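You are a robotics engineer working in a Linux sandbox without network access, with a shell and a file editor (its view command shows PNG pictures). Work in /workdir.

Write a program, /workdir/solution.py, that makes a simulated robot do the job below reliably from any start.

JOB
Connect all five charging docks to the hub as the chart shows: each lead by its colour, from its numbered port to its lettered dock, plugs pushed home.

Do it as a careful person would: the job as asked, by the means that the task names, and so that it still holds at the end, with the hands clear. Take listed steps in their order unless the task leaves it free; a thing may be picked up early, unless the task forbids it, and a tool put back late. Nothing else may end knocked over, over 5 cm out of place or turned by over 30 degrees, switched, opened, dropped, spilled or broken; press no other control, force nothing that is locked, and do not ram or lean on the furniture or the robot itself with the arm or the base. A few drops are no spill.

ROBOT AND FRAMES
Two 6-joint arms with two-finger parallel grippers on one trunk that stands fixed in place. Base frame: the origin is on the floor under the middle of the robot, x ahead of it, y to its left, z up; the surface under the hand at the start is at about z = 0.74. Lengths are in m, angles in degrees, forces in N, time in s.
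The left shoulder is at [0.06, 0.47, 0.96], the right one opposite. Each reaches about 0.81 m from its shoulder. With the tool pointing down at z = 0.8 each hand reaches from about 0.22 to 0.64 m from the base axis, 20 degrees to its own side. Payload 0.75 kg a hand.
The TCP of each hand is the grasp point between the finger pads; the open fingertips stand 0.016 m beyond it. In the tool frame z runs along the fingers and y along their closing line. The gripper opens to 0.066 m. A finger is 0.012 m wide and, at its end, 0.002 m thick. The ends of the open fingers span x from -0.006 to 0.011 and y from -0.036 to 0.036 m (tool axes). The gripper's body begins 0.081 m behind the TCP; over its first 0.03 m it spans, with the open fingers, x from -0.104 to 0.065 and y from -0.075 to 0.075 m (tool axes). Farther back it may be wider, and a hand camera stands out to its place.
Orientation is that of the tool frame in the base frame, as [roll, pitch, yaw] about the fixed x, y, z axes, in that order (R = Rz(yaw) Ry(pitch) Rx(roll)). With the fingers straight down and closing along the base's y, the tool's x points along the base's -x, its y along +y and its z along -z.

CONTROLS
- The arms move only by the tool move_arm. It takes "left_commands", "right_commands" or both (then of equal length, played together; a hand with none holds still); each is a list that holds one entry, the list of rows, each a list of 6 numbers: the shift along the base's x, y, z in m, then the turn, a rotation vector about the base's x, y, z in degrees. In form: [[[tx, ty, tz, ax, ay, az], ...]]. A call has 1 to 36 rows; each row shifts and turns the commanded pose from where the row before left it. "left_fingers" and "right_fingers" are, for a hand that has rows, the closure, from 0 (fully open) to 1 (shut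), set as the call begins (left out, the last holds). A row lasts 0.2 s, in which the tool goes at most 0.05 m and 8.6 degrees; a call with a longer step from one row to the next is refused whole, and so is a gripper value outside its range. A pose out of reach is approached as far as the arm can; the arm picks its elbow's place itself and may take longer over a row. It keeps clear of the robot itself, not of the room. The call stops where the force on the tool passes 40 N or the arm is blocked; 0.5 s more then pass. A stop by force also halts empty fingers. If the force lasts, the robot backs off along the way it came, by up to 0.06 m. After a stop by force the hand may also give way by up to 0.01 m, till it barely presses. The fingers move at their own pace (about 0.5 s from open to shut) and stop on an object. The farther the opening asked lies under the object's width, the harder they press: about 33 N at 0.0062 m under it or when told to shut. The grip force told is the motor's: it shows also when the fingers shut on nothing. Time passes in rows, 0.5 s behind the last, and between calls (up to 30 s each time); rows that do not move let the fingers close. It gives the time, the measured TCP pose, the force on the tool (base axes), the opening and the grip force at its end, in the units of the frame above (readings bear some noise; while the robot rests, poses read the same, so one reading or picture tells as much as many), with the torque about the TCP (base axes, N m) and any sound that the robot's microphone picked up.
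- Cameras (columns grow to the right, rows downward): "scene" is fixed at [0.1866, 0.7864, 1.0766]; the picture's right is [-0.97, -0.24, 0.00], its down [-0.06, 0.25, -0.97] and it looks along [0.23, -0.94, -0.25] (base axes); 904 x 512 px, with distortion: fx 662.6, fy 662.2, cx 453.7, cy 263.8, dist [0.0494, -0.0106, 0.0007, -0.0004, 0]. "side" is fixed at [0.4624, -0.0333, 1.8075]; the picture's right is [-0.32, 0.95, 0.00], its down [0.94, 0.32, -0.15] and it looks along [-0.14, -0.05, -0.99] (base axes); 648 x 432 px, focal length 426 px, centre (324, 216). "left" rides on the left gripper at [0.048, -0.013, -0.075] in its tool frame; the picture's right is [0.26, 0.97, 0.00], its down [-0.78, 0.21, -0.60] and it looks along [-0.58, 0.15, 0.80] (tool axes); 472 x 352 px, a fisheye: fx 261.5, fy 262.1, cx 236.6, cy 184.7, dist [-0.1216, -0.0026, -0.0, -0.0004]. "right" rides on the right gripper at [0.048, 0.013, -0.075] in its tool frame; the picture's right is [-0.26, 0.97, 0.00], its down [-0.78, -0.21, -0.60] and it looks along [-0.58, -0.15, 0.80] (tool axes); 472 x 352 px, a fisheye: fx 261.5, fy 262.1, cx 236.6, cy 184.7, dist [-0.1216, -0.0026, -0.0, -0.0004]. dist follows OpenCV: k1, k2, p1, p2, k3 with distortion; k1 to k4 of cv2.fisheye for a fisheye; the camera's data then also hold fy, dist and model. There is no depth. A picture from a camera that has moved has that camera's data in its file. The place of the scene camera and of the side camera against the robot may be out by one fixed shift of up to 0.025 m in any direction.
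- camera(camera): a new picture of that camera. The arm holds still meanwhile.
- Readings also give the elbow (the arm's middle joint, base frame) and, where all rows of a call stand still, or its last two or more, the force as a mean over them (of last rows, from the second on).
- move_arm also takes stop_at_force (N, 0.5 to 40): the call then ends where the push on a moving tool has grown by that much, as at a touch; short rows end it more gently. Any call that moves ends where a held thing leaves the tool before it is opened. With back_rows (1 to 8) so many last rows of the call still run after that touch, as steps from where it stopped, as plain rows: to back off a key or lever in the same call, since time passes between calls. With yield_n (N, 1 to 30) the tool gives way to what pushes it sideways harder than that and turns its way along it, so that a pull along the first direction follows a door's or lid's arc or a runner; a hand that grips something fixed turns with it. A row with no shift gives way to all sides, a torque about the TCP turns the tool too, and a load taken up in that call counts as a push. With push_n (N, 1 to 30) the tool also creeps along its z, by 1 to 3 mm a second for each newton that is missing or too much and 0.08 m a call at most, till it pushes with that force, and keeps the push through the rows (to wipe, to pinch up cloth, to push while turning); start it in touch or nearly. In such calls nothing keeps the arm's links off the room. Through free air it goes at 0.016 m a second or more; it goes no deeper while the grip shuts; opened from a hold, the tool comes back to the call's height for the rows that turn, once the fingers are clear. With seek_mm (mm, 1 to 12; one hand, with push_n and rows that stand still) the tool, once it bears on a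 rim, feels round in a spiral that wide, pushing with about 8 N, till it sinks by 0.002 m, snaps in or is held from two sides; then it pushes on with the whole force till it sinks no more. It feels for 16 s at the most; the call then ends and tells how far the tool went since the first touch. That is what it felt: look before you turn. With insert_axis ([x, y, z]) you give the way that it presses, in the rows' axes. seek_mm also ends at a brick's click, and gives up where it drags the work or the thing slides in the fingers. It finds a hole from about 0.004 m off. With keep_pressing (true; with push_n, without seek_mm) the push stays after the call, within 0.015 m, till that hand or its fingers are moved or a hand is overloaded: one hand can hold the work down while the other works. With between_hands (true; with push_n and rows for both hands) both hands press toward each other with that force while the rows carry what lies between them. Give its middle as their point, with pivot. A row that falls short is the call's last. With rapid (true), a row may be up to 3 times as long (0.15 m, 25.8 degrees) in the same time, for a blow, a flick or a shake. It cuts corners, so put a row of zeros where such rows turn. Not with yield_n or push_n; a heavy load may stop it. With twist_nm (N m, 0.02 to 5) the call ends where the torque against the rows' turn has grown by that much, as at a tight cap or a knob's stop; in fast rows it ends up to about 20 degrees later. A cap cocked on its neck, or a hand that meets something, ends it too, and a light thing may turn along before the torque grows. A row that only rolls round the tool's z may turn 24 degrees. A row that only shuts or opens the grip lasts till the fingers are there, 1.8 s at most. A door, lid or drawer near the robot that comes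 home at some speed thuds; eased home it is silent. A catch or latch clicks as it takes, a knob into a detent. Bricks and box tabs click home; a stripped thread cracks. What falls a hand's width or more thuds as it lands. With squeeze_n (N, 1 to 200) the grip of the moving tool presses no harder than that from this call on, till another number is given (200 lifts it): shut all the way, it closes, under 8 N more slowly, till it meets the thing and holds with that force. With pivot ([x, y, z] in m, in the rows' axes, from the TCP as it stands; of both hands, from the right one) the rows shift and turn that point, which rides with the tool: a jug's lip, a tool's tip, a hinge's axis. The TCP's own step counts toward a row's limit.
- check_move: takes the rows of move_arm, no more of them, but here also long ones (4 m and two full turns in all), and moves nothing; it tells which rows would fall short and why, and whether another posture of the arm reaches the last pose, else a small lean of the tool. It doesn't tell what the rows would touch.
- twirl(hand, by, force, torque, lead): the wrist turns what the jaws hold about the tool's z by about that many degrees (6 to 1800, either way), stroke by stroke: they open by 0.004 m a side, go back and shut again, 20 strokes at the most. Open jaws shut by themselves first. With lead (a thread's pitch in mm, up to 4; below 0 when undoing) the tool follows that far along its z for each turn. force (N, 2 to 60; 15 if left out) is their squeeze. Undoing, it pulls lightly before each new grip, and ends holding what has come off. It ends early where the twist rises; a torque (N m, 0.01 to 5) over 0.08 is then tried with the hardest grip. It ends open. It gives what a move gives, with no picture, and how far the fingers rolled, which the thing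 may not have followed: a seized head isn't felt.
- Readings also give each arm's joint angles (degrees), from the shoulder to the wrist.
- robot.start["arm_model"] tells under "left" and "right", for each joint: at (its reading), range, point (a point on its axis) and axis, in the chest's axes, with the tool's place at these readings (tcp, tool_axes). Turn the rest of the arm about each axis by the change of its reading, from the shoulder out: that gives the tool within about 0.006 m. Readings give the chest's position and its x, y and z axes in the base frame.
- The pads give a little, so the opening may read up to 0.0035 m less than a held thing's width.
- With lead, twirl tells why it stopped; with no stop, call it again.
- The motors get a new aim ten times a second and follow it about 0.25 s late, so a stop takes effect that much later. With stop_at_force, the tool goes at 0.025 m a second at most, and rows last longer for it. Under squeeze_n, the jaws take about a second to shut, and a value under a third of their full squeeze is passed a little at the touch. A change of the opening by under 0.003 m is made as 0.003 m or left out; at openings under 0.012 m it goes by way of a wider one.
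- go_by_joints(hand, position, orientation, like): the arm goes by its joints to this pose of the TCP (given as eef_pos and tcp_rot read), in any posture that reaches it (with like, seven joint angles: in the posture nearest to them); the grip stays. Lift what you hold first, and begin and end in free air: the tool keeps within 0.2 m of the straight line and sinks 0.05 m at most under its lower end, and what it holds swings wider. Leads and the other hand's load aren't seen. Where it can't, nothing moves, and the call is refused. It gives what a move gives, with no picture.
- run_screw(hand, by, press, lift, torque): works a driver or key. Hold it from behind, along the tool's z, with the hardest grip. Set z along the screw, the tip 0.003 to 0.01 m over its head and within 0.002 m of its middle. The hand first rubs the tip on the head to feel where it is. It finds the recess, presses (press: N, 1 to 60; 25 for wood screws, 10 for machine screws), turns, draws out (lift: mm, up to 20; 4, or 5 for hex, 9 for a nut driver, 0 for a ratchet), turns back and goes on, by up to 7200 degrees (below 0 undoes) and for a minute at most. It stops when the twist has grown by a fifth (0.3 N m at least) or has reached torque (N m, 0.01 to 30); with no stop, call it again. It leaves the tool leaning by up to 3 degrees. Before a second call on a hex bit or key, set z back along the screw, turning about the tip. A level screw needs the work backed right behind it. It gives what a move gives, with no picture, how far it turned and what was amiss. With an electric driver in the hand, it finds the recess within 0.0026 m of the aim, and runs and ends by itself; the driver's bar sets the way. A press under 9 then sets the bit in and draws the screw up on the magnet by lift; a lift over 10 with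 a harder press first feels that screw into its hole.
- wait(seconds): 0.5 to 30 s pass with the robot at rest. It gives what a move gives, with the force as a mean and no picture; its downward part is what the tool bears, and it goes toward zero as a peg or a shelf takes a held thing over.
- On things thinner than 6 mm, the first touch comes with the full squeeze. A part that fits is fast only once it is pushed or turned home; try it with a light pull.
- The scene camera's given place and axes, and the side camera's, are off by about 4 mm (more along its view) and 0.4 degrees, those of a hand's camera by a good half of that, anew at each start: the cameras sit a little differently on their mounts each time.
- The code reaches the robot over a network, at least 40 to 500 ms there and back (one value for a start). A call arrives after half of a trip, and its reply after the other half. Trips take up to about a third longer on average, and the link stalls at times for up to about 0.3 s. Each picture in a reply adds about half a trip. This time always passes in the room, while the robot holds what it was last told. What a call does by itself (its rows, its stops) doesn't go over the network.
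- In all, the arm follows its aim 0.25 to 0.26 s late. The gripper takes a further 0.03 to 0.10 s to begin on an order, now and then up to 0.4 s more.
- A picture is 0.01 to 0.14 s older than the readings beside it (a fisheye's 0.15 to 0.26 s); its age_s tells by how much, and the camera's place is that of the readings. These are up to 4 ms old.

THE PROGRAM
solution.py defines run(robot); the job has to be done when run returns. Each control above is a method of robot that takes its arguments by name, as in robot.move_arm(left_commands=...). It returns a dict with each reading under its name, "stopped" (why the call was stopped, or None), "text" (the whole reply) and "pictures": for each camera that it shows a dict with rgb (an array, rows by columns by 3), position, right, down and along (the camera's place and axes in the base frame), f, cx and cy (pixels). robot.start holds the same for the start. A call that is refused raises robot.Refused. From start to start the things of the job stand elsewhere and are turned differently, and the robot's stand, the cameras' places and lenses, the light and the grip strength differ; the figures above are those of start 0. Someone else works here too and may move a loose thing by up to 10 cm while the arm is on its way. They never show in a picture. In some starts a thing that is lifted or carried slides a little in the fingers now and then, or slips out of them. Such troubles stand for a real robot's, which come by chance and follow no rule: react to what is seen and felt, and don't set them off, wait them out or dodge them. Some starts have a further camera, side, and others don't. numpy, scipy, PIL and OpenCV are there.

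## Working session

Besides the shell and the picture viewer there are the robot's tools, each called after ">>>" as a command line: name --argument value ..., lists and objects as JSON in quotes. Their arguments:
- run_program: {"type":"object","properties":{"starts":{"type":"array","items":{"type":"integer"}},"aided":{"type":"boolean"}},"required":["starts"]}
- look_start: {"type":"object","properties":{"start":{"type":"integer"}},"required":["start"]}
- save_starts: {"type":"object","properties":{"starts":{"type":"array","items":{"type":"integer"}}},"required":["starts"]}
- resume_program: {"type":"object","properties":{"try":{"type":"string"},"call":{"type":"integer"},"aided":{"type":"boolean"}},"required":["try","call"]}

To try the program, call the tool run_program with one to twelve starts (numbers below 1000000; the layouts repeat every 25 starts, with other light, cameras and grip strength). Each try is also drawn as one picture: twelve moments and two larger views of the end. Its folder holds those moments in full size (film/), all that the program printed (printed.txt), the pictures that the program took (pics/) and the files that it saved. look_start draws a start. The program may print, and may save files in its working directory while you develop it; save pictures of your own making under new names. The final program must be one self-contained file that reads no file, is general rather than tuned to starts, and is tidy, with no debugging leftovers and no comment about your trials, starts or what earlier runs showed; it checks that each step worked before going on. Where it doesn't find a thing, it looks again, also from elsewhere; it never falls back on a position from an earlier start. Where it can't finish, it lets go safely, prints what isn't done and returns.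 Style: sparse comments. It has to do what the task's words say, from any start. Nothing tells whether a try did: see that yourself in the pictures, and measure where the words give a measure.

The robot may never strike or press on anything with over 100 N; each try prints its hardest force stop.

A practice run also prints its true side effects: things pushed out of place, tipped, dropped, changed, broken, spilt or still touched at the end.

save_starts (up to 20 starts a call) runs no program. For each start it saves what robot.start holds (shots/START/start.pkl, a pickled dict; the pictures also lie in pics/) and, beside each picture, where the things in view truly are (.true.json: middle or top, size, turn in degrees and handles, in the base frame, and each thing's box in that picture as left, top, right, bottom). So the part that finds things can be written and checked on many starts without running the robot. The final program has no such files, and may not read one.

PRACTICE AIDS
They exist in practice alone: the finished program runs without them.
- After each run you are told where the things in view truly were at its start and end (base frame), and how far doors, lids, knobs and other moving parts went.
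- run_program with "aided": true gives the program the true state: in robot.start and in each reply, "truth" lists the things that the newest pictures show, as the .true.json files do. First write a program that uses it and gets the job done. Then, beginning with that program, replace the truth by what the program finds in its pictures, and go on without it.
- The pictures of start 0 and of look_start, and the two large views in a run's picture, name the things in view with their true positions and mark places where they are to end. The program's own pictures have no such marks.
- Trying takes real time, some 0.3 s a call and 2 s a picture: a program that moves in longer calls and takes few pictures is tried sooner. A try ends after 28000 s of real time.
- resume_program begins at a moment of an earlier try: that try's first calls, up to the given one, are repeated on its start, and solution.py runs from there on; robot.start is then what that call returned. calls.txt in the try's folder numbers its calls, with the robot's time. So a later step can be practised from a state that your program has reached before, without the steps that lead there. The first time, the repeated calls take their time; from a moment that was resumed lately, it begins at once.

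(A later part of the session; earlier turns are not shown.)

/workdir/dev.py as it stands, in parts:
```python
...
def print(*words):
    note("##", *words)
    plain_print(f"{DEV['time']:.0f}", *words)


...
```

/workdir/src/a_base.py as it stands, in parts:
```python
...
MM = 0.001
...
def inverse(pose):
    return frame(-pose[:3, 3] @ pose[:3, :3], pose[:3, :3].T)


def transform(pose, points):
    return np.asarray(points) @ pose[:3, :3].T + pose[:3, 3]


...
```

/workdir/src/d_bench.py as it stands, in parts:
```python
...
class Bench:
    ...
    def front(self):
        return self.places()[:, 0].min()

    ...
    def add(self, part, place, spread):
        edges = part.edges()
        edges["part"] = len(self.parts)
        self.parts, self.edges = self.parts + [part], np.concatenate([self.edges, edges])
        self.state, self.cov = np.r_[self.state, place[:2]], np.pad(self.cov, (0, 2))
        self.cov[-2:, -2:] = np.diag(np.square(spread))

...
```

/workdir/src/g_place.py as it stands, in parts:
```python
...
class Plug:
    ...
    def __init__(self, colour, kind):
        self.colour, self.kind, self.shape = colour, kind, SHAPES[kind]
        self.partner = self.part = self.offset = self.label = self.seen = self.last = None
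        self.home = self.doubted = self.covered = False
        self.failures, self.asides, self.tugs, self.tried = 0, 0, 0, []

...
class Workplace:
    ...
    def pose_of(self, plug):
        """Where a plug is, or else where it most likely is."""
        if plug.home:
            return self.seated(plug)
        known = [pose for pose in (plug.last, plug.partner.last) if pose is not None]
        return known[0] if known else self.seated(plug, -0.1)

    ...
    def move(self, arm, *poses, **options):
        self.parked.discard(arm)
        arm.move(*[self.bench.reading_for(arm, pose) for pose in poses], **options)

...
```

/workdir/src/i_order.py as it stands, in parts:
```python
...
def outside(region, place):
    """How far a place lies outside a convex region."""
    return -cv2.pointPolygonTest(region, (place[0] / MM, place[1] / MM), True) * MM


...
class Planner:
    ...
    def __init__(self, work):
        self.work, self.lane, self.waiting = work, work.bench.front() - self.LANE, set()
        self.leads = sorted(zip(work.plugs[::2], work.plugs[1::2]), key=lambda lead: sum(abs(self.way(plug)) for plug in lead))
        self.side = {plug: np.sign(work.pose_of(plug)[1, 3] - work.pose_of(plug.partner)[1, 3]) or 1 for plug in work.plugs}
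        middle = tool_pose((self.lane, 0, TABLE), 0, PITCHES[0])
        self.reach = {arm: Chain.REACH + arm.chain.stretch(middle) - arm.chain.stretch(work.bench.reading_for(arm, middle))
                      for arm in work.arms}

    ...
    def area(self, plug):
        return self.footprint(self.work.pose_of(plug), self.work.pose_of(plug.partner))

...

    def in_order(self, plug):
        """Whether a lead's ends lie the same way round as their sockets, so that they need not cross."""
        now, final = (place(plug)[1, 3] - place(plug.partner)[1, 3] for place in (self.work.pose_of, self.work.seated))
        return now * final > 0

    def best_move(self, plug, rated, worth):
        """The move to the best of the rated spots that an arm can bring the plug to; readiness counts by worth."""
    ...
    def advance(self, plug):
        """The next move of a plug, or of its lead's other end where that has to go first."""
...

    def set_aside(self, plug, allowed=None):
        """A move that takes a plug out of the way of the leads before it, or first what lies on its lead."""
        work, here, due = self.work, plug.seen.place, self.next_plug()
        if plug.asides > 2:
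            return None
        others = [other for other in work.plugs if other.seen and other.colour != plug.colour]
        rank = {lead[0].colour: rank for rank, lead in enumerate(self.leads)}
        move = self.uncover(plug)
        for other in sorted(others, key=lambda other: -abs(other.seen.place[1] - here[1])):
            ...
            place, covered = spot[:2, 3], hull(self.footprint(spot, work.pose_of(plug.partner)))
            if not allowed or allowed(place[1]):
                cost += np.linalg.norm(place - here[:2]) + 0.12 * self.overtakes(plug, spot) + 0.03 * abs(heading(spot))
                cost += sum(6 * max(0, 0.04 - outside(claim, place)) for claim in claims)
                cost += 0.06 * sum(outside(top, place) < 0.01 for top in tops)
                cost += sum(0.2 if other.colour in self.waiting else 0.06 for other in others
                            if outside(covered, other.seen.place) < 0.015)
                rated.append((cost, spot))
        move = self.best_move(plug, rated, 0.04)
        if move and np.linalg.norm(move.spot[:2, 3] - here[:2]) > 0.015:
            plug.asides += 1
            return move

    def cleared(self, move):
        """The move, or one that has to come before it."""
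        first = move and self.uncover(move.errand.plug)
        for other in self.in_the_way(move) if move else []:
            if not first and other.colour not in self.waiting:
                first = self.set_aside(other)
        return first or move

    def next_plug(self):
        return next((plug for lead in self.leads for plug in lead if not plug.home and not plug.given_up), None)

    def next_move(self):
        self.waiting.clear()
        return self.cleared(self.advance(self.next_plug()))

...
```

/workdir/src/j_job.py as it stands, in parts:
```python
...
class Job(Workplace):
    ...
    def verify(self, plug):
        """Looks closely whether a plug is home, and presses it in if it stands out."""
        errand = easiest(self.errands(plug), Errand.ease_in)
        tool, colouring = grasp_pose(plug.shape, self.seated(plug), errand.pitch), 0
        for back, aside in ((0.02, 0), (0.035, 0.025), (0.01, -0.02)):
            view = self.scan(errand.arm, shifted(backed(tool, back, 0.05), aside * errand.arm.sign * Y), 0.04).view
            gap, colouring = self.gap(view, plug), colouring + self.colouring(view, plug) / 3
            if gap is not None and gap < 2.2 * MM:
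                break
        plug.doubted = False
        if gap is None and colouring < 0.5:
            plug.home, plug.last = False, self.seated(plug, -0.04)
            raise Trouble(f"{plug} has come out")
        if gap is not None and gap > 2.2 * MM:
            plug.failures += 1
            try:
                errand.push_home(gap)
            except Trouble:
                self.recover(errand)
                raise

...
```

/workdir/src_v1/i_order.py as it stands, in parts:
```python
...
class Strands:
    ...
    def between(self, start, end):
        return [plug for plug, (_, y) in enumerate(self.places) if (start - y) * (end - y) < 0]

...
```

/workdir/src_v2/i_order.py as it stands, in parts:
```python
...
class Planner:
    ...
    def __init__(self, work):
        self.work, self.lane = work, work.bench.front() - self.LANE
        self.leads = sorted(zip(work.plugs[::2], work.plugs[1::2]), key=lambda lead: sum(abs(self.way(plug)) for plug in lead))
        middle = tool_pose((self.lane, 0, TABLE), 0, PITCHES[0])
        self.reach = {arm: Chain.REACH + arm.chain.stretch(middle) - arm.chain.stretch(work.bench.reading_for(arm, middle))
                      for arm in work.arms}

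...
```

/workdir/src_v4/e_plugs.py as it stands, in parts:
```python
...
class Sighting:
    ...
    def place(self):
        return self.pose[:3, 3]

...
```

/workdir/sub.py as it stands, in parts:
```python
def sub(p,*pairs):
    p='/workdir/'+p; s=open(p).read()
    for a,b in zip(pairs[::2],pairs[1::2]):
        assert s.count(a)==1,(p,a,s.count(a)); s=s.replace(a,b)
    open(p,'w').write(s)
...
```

View /workdir/v/b.png

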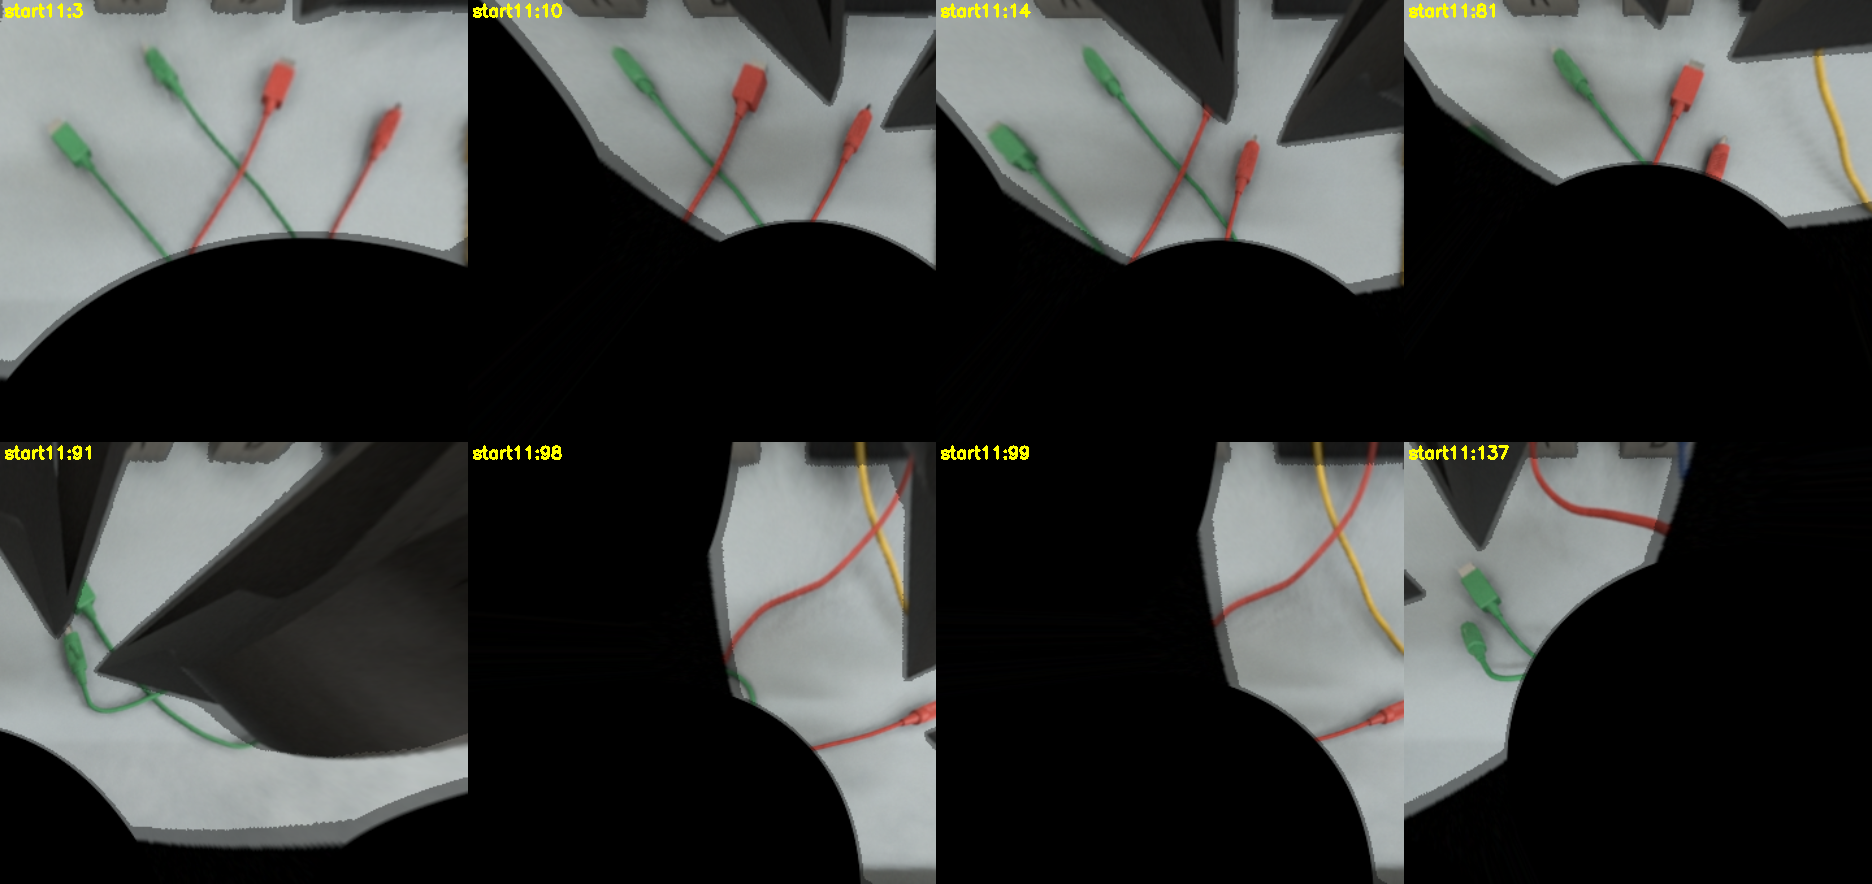

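```bash
cd /workdir; cp -r src src_v5; sed -i "s/11:'wb'/11:'wb rg'/" p1.py; (python3 p1.py $(seq 0 12) > v/old_a.txt; ) & (python3 p1.py $(seq 13 24) > v/old_b.txt); wait; cat v/old_a.txt v/old_b.txt | sed -E 's/=[LR][0-9]+/=/g' | cut -c1-330
```

```text
0 o -0.05 21 13s rr(40,6,0) yf= wf(28,-20,23) yr= wf= bf(30,-38,19) wr= rf(32,-2,-8) rf= gr(44,24,0) rr= bf(32,-14,42) br(32,-20,0) bf= br(32,-12,-70) br= gr(32,-2,-47) gf(32,4,0) gr(32,-25,-27) gf= gr=
1 o -0.05 21 10s rr(44,9,0) yf= wf(44,-27,0) yr= wf= bf(44,-44,0) wr= rf(32,-2,-23) rf= gr(30,20,-49) rr= gr(32,-4,-50) gf(32,2,0) gr(32,-28,-30) gf= gr= bf(32,-17,57) br(32,-24,0) bf= br(32,-12,-70) br=
2 o 0 17 9s rr(36,11,-37) yf= yr= wf= bf(40,-40,27) wr= rf= gr(30,23,-23) rr= gr(32,0,-44) gf= gr= bf(32,-15,61) br(32,-21,0) bf= br(32,-7,-70) br=
3 o 0 21 11s wf= bf(36,-41,40) wr= rf(40,17,0) rr(28,-7,-48) yf= yr(32,-17,-70) rr(28,3,-30) yr= rf= rr= bf(32,-8,57) br(32,-14,0) bf= br= gf(32,35,43) gr(32,1,-39) gf(32,7,0) gr(32,-22,-27) gf= gr=
4 o 0 19 9s rr(32,9,-43) yf= wf(36,-22,29) yr= wf= bf(32,-36,0) wr= rf= gf(44,29,0) gr(28,14,-56) rr= gf(32,20,0) gr(32,-9,-27) gf= gr= bf(32,-7,46) br(32,-13,0) bf= br=
5 o 0 21 10s rr(32,9,-21) yf= wf(30,-21,54) yr= wf= br(30,-33,-4) wr(32,-17,-70) bf(30,-25,0) wr= rf= gr(44,29,-11) rr= bf(32,-4,24) bf= br(32,-7,-70) br= gr(32,9,-70) gf(32,21,0) gr(32,-8,-27) gf= gr=
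6 o 0 23 13s yf(32,7,38) rr(28,12,-42) yr(44,-2,0) yf= wr(40,-22,0) wf(28,-14,26) yr= wf= bf(32,-39,39) wr= rf= rr(32,1,-70) gr(40,29,-0) rr= bf(32,-7,53) br(32,-13,0) bf= br= gr(32,7,-51) gf(32,13,0) gr(30,-13,-25) gf= gr=
7 o 0 20 12s rf(44,21,0) rr(44,15,0) yf= wr(44,-22,0) wf(30,-16,39) yr= wf= bf(44,-39,0) wr= rf= gf(44,29,0) gr(30,25,-44) rr= gr(32,-1,-59) gf= gr= bf(32,-8,54) br(32,-14,0) bf= br=
8 o 0 23 13s rf(40,11,0) wf(36,-22,7) yr= yf(44,-10,4) rr(28,1,-23) yf(32,6,70) yf= wf= bf(32,-38,56) wr= rf= gr(44,29,-6) rr= bf(32,-12,63) br(32,-19,0) bf= br(32,-7,-70) br= gr(32,7,-64) gf(32,17,0) gr(32,-13,-30) gf= gr=
9 o -0.1 23 15s rf(40,0,0) wf(30,-28,35) yr= yf(44,-21,7) wf(28,-31,52) rr(28,-10,-23) yf= wf= bf(32,-46,46) wr= rf= gf(44,19,0) gr(30,15,-44) rr= gr(32,-11,-45) gf(32,-5,0) gf= gr= bf(32,-22,53) br(32,-28,0) bf= br(32,-14,-70) br=
10 o 0.05 18 8s rr(44,16,0) yf= wf(32,-14,15) yr= wf= bf(44,-34,5) wr= rf= gr(44,34,0) rr= gr(32,2,-47) gf= gr(32,-21,-70) gr= bf(30,-10,70) br(32,-16,0) bf= br=
11 o 0 21 10s rr(40,11,-19) yf= wf(30,-15,67) yr= wf= br(32,-35,0) wr(40,-17,-20) bf(28,-25,0) HOOKy wr= rf= gr(36,29,-36) rr= br(32,-31,0) bf(32,-4,22) bf= br(32,-7,-70) br= gr(32,-3,-55) gf= gr=
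12 o 0.1 19 9s wf= bf(36,-29,0) wr= rr(30,20,-22) yf= yr(32,-7,-70) yr= rf= gr(40,40,-2) rr= gr(32,18,-56) gf(32,24,0) gr(32,-6,-30) gf= gr= bf(32,-1,54) br(32,-7,0) bf= br=
13 o 0 19 12s wf(36,-23,28) yf(32,6,50) rr(36,11,-34) yf= yr= wf= bf(40,-40,0) wr= rf= gr(30,23,-34) rr= gr(32,-4,-56) gf= gr= bf(32,-17,52) br(32,-23,0) bf= br(32,-7,-70) br=
14 o 0 18 10s rr(30,8,-15) yf= wf(40,-22,0) yr= wf= bf(32,-37,34) wr= rf= rr(32,-1,-70) gr(32,29,-42) rr= gr(32,-4,-53) gf= gr= bf(32,-5,49) br(32,-11,0) bf= br=
15 o 0 18 11s rr(40,10,0) yf= wf(32,-22,39) yr= wf= bf(44,-40,0) wr= gr(32,-1,-60) gf(28,-1,38) rf= rr= gf= gr= bf(32,-15,46) br(32,-21,0) bf= br(32,-7,-70) br=
16 o -0.05 22 11s yf(32,3,44) rr(40,6,-34) yf= wf(36,-27,0) yr= wf= bf(40,-45,0) wr= rf(32,-2,-8) rf= rr= bf(32,-22,52) br(32,-28,0) bf= br(32,-12,-70) br= gr(32,5,-70) gf(32,14,0) gr(30,-15,-33) gf(32,-6,0) gf= gr=
17 o 0 20 12s wf= bf(32,-36,0) wr= yr(32,-16,-68) yf(44,1,0) rr(40,11,0) yf= yr= rf= gr(44,29,0) rr= gr(32,1,-53) gf(32,7,0) gr(32,-22,-27) gf= gr= bf(32,-11,45) br(32,-17,0) bf= br=
18 o 0.1 24 14s rf(36,21,41) yr= yf(44,-0,6) rr(28,11,-5) yf= br(40,-29,0) wf(32,3,52) wr(32,-5,0) wf= rr(32,14,0) bf(30,-20,16) wr= rf= gf(44,40,0) gr(28,20,-57) rr= gf(32,26,0) gr(32,-2,-25) gf= gr= bf(32,1,48) br(32,-5,0) bf= br=
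19 o 0 21 10s rr(44,11,0) yf= wf(30,-16,52) yr= wf= br(32,-36,0) wr(32,-17,-70) bf(30,-26,0) wr= rf= rr= br(32,-32,0) bf(32,-4,25) bf= br(32,-7,-70) br= gr(32,1,-55) gf(32,7,0) gr(32,-23,-30) gf= gr=
20 o 0.05 19 10s rr(44,17,0) yf= yr= bf(28,-26,32) wf= br(40,-34,0) wr= rf= gr(36,35,-11) rr= bf(32,-4,48) br(32,-10,0) bf= br= gr(32,10,-48) gf(32,16,0) gr(32,-12,-25) gf= gr=
21 o 0 18 9s yf(32,8,47) rr(40,12,-31) yf= wf(40,-22,17) yr= wf= bf(32,-36,38) wr= rf= rr= bf(32,-8,60) br(32,-14,0) bf= br= gf(32,34,38) gr(30,0,-43) gf= gr=
22 o 0 18 10s rr(36,11,-3) yf= wf(36,-22,15) yr= wf= bf(32,-34,3) wr= rf= gr(30,23,0) rr= gr(32,-2,-44) gf= gr= bf(32,-15,38) br(32,-21,0) bf= br(32,-7,-70) br=
23 o -0.05 20 10s yf(32,2,33) rr(40,5,-18) yf= yr= wf= br(32,-38,0) wr= rf(32,-2,-11) rf= rr= bf(32,-9,27) bf= br(32,-12,-70) br= gr(32,6,-61) gf(32,12,0) gr(30,-13,-23) gf(32,-6,0) gf= gr=
24 o 0 20 12s rr(32,10,-33) yf= wf(30,-15,26) yr= bf(44,-40,0) wf= br(32,-35,34) wr= gr(44,29,0) rf= gf(30,29,59) rr= br(32,-10,59) bf(32,-16,0) br(32,14,30) bf= br= gf= gr(32,-18,-70) gr=
```

```bash
cd /workdir; cat sub.py; python3 - <<'E'
from sub import *
sub('src/j_job.py','if gap is None and colouring < 0.5:','if gap is None and (colouring < 0.5 or plug.colour == "white"):')
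sub('src/i_order.py','''    def in_order(self, plug):''','''    def twists(self, plug, spot):
        """Whether a plug would come onto or across the other leg of its own lead."""
        partner = inverse(self.work.pose_of(plug.partner))
        now, then = (transform(partner, pose[:3, 3])[1] for pose in (self.work.pose_of(plug), spot))
        return not plug.partner.home and then * np.sign(now) < 0.015

    def in_order(self, plug):''',
'''        move = self.best_move(plug, rated, 0.04)
        if move and''','''        move = self.best_move(plug, rated, 0.04)
        if move and not allowed and plug.partner.seen and self.twists(plug, move.spot):
            side, y = np.sign(plug.partner.seen.place[1] - here[1]), move.spot[1, 3]
            limit = max(side * y + 0.1, side * plug.partner.seen.place[1] + 0.06)
            first = self.set_aside(plug.partner, lambda y: side * y > limit)
            if first:
                return first
        if move and''')
E
(python3 p1.py $(seq 0 12) > v/new_a.txt; ) & (python3 p1.py $(seq 13 24) > v/new_b.txt); wait; cat > y2.py <<'E'
import re
R=lambda n:{l.split()[0]:re.sub(r'=[LR]\d+','=',l).split() for f in 'ab' for l in open(f'v/{n}_{f}.txt')}
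o,n=R('old'),R('new')
for k in o:
    a,b=([re.sub(r'\(.*','.',w) for w in x[k][5:]] for x in (o,n))
    if a!=b: print(k,len(a),'->',len(b),' '.join(n[k][5:]))
print(sum(len(x)-5 for x in o.values()),sum(len(x)-5 for x in n.values()))
E
python3 y2.py
```

```text
def sub(p,*pairs):
    p='/workdir/'+p; s=open(p).read()
    for a,b in zip(pairs[::2],pairs[1::2]):
        assert s.count(a)==1,(p,a,s.count(a)); s=s.replace(a,b)
    open(p,'w').write(s)
def between(p,a,b,new):
    p='/workdir/'+p; s=open(p).read(); i=s.index(a); j=s.index(b,i) if b else len(s); open(p,'w').write(s[:i]+new+s[j:])
3 21 -> 24 wf= br(44,-51,0) bf(44,-40,0) wr= rf(40,17,0) rr(28,-7,-48) yf= yr(32,-17,-70) rr(28,4,-27) yr= rf= rr= br(32,-46,-31) bf(32,-13,39) br(32,-19,0) bf= br(32,-7,-70) br= gf(32,35,43) gr(32,1,-39) gf(32,7,0) gr(32,-22,-27) gf= gr=
6 23 -> 26 yf(32,7,38) rf(32,22,22) rr(40,12,0) yr(44,-2,0) yf= wr(40,-22,0) wf(28,-14,26) yr= wf= br(40,-49,0) bf(44,-40,0) wr= rf= gr(40,29,-0) rr= bf(32,-20,46) br(32,-26,0) bf(32,-4,9) bf= br(32,-7,-70) br= gr(32,7,-51) gf(32,13,0) gr(30,-13,-25) gf= gr=
10 18 -> 19 rf(32,26,15) rr(40,17,0) yf= wf(32,-14,15) yr= wf= bf(44,-34,5) wr= rf= gr(44,34,0) rr= gr(32,2,-47) gf= gr(32,-21,-70) gr= bf(30,-10,70) br(32,-16,0) bf= br=
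11 21 -> 24 rr(40,11,-19) yf= wf(30,-15,67) yr= wf= br(32,-35,0) wr(40,-17,-20) bf(28,-28,0) HOOKy wr= rf= gf(44,39,0) gr(44,29,0) rr= bf(32,-6,27) br(32,-12,0) bf= br= gf(32,35,31) gr(32,2,-39) gf(32,8,0) gr(32,-21,-27) gf= gr=
13 19 -> 22 wf(36,-23,28) yf(32,6,50) rr(36,11,-34) yf= yr= wf= bf(40,-40,0) wr= rf= gf(40,34,0) gr(44,29,0) rr= gr(32,3,-51) gf(32,9,0) gr(32,-20,-27) gf= gr= bf(32,-17,52) br(32,-23,0) bf= br(32,-7,-70) br=
14 18 -> 24 rr(30,8,-15) yf= wf(40,-22,0) yr= wf= br(40,-47,0) bf(44,-40,0) wr= rf= rr(32,-1,-70) gf(44,39,0) gr(44,29,0) rr= gf(32,35,31) gr(32,2,-39) gf(32,8,0) gr(32,-22,-30) gf= gr= bf(32,-17,48) br(32,-23,0) bf= br(32,-7,-70) br=
15 18 -> 19 rr(40,10,0) yf= wr(40,-32,0) wf(44,-22,0) yr= wf= bf(44,-40,0) wr= gr(32,-1,-60) gf(28,-1,38) rf= rr= gf= gr= bf(32,-15,46) br(32,-21,0) bf= br(32,-7,-70) br=
16 22 -> 23 yf(32,3,44) rf(44,16,0) rr(44,7,0) yf= wf(36,-27,0) yr= wf= bf(40,-45,0) wr= rf(30,13,40) rf= rr= bf(32,-22,52) br(32,-28,0) bf= br(32,-12,-70) br= gr(32,5,-70) gf(32,16,0) gr(32,-12,-25) gf(32,-6,0) gf= gr=
18 24 -> 25 rf(36,21,41) yr= yf(44,-0,6) rf(36,29,50) rr(30,15,0) yf= br(40,-29,0) wf(32,3,52) wr(32,-5,0) wf= bf(30,-20,16) wr= rf= gf(44,40,0) rr(32,12,-70) gr(28,32,-49) rr= gr(32,11,-57) gf= gr(32,-14,-70) gr= bf(32,1,48) br(32,-5,0) bf= br=
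21 18 -> 21 yf(32,8,47) rf(44,22,0) rr(44,12,0) yf= wf(40,-22,17) yr= wf= bf(32,-36,38) wr= rf= rr= bf(32,-8,60) br(32,-14,0) bf= br= gf(32,34,38) gr(32,1,-39) gf(32,7,0) gr(32,-22,-27) gf= gr=
24 20 -> 22 rr(32,10,-33) yf= wf(30,-16,26) yr= br(44,-50,-31) bf(44,-40,0) wf= wr= gr(44,29,0) rf= gr(44,39,0) gf(44,29,0) rr= bf(32,-18,60) br(32,-24,0) bf= br(32,-7,-70) br= gf(32,9,-59) gr(32,15,0) gf= gr=
504 531
```

```bash
cd /workdir; cp src_v5/i_order.py src/i_order.py; python3 - <<'E'
from sub import *
sub('src/i_order.py',
'''self.work, self.lane, self.waiting = work, work.bench.front() - self.LANE, set()''','''self.work, self.lane, self.waiting, self.limits = work, work.bench.front() - self.LANE, set(), {}''',
'''    def set_aside(self, plug, allowed=None):''','''    def draw_out(self, plug):
        """A move that draws a loop from where the plug's lead has to turn over, which would knot the two together."""
        work, claim = self.work, self.claim((plug, plug.partner))
        for lead in self.leads:
            if plug in lead or not all(end.seen for end in lead):
                continue
            loop = self.area(lead[0])[1::2].mean(0)
            if lead[0] not in self.limits and not self.in_order(plug) and outside(claim, loop) < 0.01:
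                side = np.sign(sum(end.seen.place[1] for end in lead) / 2 - claim[:, 0, 1].mean() * MM)
                shift = np.clip(max(side * claim[:, 0, 1]) * MM - side * loop[1] + 0.02, 0.06, 0.13)
                self.limits.update({end: (side, min(side * end.seen.place[1] + shift, 0.48)) for end in lead})
            for end in sorted(self.limits.keys() & lead, key=lambda end: -self.limits[end][1]):
                side, limit = self.limits[end]
                move = not end.drawn and side * end.seen.place[1] < limit - 0.02 and self.set_aside(end, lambda y: side * y > limit)
                if move:
                    return move
                end.drawn = True

    def set_aside(self, plug, allowed=None):''',
'''        return self.cleared(self.advance(self.next_plug()))''','''        return self.draw_out(self.next_plug()) or self.cleared(self.advance(self.next_plug()))''')
sub('src/g_place.py','self.home = self.doubted = self.covered = False','self.home = self.doubted = self.covered = self.drawn = False')
E
(python3 p1.py $(seq 0 12) > v/new_a.txt; ) & (python3 p1.py $(seq 13 24) > v/new_b.txt); wait; python3 y2.py
```

```text
9 23 -> 24 rf(40,0,0) wf(30,-28,35) yr= yf(44,-21,7) wf(28,-31,52) rr(28,-10,-23) yf= wf= bf(32,-46,46) wr= gf(44,29,16) gr(44,21,0) rf= rr= gr(32,-2,-60) gf(32,4,0) gr(32,-25,-27) gf= gr= bf(32,-22,53) br(32,-28,0) bf= br(32,-14,-70) br=
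11 21 -> 23 rr(40,11,-19) yf= wf(30,-16,68) yr= wf= br(32,-35,0) wr(40,-17,-20) bf(28,-27,0) HOOKy wr= gf(44,43,13) gr(44,36,0) rf= rr= bf(32,-6,27) br(32,-12,0) bf= br= gr(32,12,-60) gf(32,18,0) gr(32,-11,-27) gf= gr=
13 19 -> 22 wf(36,-23,28) yf(32,6,50) rr(36,11,-34) yf= yr= wf= bf(40,-40,0) wr= gf(44,37,0) gr(44,29,0) rf= rr= gr(32,7,-59) gf(32,13,0) gr(30,-13,-25) gf= gr= bf(32,-17,52) br(32,-23,0) bf= br(32,-7,-70) br=
14 18 -> 21 rr(30,8,-15) yf= wf(40,-22,0) yr= wf= bf(32,-37,34) wr= gf(44,40,0) gr(44,33,0) rf= rr(32,-1,-70) rr= gr(32,10,-59) gf(32,16,0) gr(32,-13,-27) gf= gr= bf(32,-5,49) br(32,-11,0) bf= br=
15 18 -> 19 rr(40,10,0) yf= wf(32,-22,39) yr= wf= bf(44,-40,0) wr= gf(44,31,16) gr(30,26,-41) rf= rr= gr(32,0,-60) gf= gr= bf(32,-15,46) br(32,-21,0) bf= br(32,-7,-70) br=
18 24 -> 25 rf(36,21,41) yr= yf(44,-0,6) rr(28,12,-6) yf= br(40,-29,0) wf(32,3,52) wr(32,-5,0) wf= rr(30,14,0) bf(30,-20,16) wr= rf= gf(44,40,0) rr(32,12,-70) gr(30,36,-44) rr= gr(32,11,-57) gf= gr(32,-14,-70) gr= bf(32,1,48) br(30,-5,0) bf= br=
22 18 -> 21 rr(36,11,-3) yf= wf(36,-22,15) yr= wf= bf(32,-35,6) wr= gf(36,41,0) gr(40,34,0) rf= rr= gr(32,12,-36) gf(32,18,0) gr(32,-11,-27) gf= gr= bf(32,-15,38) br(32,-21,0) bf= br(32,-7,-70) br=
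24 20 -> 23 rr(32,10,-33) yf= wf(30,-16,26) yr= bf(44,-40,0) wf= br(32,-35,34) wr= gf(44,40,22) gr(44,29,0) rf= rr= br(32,-10,59) bf(32,-16,0) br(32,14,30) bf= br= gf(32,35,31) gr(30,3,-41) gf(32,9,0) gr(32,-20,-27) gf= gr=
504 521
```

```bash
cd /workdir; python3 - <<'E'
from sub import *
between('src/i_order.py','    def draw_out(self, plug):','    def set_aside(','''    def draw_out(self, plug):
        """A move that draws a loop away from where the plug's lead has to turn over, which would knot the two."""
        claim = self.claim((plug, plug.partner))
        ys = claim[:, 0, 1] * MM
        for lead in self.leads:
            loop = self.area(lead[0])[1::2].mean(0)
            if (plug not in lead and lead not in self.drawn and all(end.seen for end in lead)
                    and not self.in_order(plug) and outside(claim, loop) < 0.01):
                side = np.sign(sum(end.seen.place[1] for end in lead) / 2 - ys.mean())
                shift = np.clip(max(side * ys) - side * loop[1] + 0.02, 0.06, 0.13)
                self.drawn.add(lead)
                for end in sorted(lead, key=lambda end: -side * end.seen.place[1]):
                    self.pending.append((end, side, min(side * end.seen.place[1] + shift, 0.48)))
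        while self.pending:
            end, side, limit = self.pending[0]
            move = end.seen and side * end.seen.place[1] < limit - 0.02 and self.set_aside(end, lambda y: side * y > limit)
            if move:
                return move
            self.pending.pop(0)

''')
sub('src/i_order.py','''self.work, self.lane, self.waiting, self.limits = work, work.bench.front() - self.LANE, set(), {}''','''self.work, self.lane = work, work.bench.front() - self.LANE
        self.waiting, self.drawn, self.pending = set(), set(), []''')
sub('src/g_place.py','self.covered = self.drawn = False','self.covered = False')
E
python3 p1.py 11 15 24 | sed -E 's/=[LR][0-9]+/=/g'; awk '/white lead.s flat plug 5 right 15 from \[ 30/{f=1} f{print} /over 4/{exit}' runs/019_start11/notes.txt | grep -v "\[view" | cut -c1-150
```

```text
11 o 0 23 10s rr(40,11,-19) yf= wf(30,-16,68) yr= wf= br(32,-35,0) wr(40,-17,-20) bf(28,-28,0) HOOKy wr= gf(44,43,13) gr(44,36,0) rf= rr= bf(32,-6,27) br(32,-12,0) bf= br= gr(32,13,-59) gf(32,19,0) gr(32,-11,-30) gf= gr=
15 o 0 19 10s rr(40,10,0) yf= wf(32,-22,39) yr= wf= bf(44,-40,0) wr= gf(44,31,16) gr(30,26,-41) rf= rr= gr(32,0,-60) gf= gr= bf(32,-15,46) br(32,-21,0) bf= br(32,-7,-70) br=
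24 o 0 23 12s rr(32,10,-33) yf= wf(30,-16,26) yr= bf(44,-40,0) wf= br(32,-35,34) wr= gf(44,40,22) gr(44,29,0) rf= rr= br(32,-10,59) bf(32,-17,0) br(32,12,27) bf= br= gf(32,35,31) gr(32,2,-39) gf(32,8,0) gr(32,-22,-30) gf= gr=
the white lead's flat plug 5 right 15 from [ 303. -158.  745.] 63 via None
  locate flat score 0.77 det 5.7 share 0.94 clutter 0 [ 301.9 -156.5  745.4] 65.1 roll 0.0 moved [-1.1  1.5  0.4]
  locate flat score 0.81 det 8.2 share 0.93 clutter 0 [ 301.3 -157.5  746.4] 65.1 roll 0.0 moved [-0.7 -1.5  1.4]
  cover 0
  down [-2.3 -2.1  1. ] [ -8.6 -11.9  19.1]
  eased [6.2 8.3 6.5] [-2.4 -0.9 -0.2]
  wide 0.40 0.71 [-0.7  0.5 -4.1 -0.  -1.6 -2.8]
  inspect share 0.71 [ 0.  0.  0.  0. -0.  0.] w 16.3
  inspect share 0.67 [-0.1 -0.1  0.   0.   0.1  0.1] w 16.0
  inspect share 0.86 [-0.2 -0.1 -0.1  0.   1.   0.3] w 16.0
   aim [0. 0. 0.] tip [-2.6 -1.4  0.5] lead [ 0.  -0.9  0.5] 1.0
   touch [-1.8  0.7  1.2]
    push 4 [-0.4  0.6  1.2] [-3.4  1.4  1. ]  
    push 12 [ 1.  -0.2  1. ] [-15.8  -2.6  -0.3]  
    push 17 [ 1.  -0.2  0.9] [-22.6  -3.2   0.5]  
    push 21 [ 1.  -0.2  0.8] [-24.2  -1.5   0. ]  
    push 24 [ 1.  -0.2  0.8] [-28.8  -6.1  -1.7]  
    push 27 [ 1.  -0.1  0.8] [-23.6  -0.4  -0.5]  
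    push 30 [ 1.1 -0.1  0.8] [-33.2  -9.3  -2.4]  
    push 32 [ 1.1 -0.   0.7] [-30.   -6.2  -2.5]  
  inspect share 0.72 [-0.5 -0.2  0.1  0.2  0.5  1.8] w 16.0
   aim [0.  0.8 1. ] tip [-4.1 -0.4  0.4] lead [ 0.  -1.2  0.1] 1.0
   touch [-2.3  1.7  1.6]
    push 4 [-2.2  1.6  1.5] [-7.4 -2.8  3. ]  
    push 12 [0.7 0.  1.4] [-8.8  3.6 -0.5]  
    push 17 [0.8 0.  1.3] [-19.4   0.   -0.1]  
    push 21 [0.8 0.1 1.3] [-26.7  -5.1  -1.3]  
    push 24 [0.8 0.1 1.3] [-24.7  -2.5   0.1]  
    push 27 [0.9 0.2 1.1] [-28.4  -5.4  -0.5]  
    push 30 [0.8 0.2 1.1] [-33.9 -10.8  -3.3]  
    push 32 [0.9 0.2 1.1] [-34.9 -11.1  -3.9]  
  inspect share 0.84 [-0.6 -0.2  0.2  0.1  0.4  2. ] w 16.0
   aim [0. 1. 1.] tip [-4.8 -0.5  0.1] lead [ 0.  -1.5 -0.1] 1.0
   touch [-2.4  0.9  0.8]
    push 4 [-1.   0.7  0.6] [-0.1  3.2  4. ]  
    push 12 [ 0.5 -0.   0.8] [-14.1  -0.8   0.6]  
    push 17 [0.7 0.  0.8] [-23.4  -4.2  -0.1]  
    push 21 [0.7 0.1 0.8] [-22.5  -0.1  -0.7]  
    push 24 [0.8 0.1 0.7] [-26.6  -3.4  -0.1]  
    push 27 [0.8 0.1 0.7] [-23.   -1.2   0. ]  
    push 30 [0.8 0.2 0.7] [-30.5  -7.2  -3.3]  
    push 32 [0.8 0.2 0.7] [-27.4  -2.6  -2.4]  
## the white lead's flat plug does not go into its socket
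the white lead's flat plug 5 right 15 from [ 297. -165.  745.] 63 via None
  locate flat score 0.77 det 5.8 share 0.93 clutter 0 [ 296.7 -166.2  745.6] 63.2 roll 0.0 moved [-0.3 -1.2  0.6]
  locate flat score 0.78 det 8.2 share 0.93 clutter 0 [ 296.3 -166.5  746.4] 62.8 roll 0.0 moved [-0.7 -1.5  1.4]
  cover 0
  down [-0.   0.9  1. ] [-1.5 -0.9 12.9]
  eased [-0.   0.9  1. ] [-2.  -2.8  5.6]
  inspect share 0.64 [ 0.2 -0.1  0.1 -0.1  0.3  0.4] w 16.0
  inspect share 0.64 [ 0.  -0.2  0.2 -0.2 -0.1  0.4] w 16.0
  inspect share 0.81 [-0.  -0.1  0.3 -0.1 -0.3  0.6] w 16.0
   aim [0. 0. 0.] tip [-3.9  0.1  1.1] lead [ 0.  -0.9  0.5] 1.0
   touch [-1.1  1.4  0.8]
    push 4 [-0.5  0.7  0.7] [-6.  -3.3  1. ]  
    push 12 [ 0.4 -0.   0.9] [-15.6  -2.    0.4]  
    push 17 [2.2 0.1 0.9] [-19.1  -1.6   0. ]  
    push 21 [3.3 0.1 0.9] [-22.4  -0.8  -1.4]  
    push 24 [ 7.1 -0.1  0.9] [-18.6   1.5  -3.3] SNAP 
   home [ 7.2 -0.   0.9] [-8.5 -6.9  3.9]
  gap white flat share 0.86 colour 1.00 [ 0.5 -0.4  0.5]
      [over 4]
```

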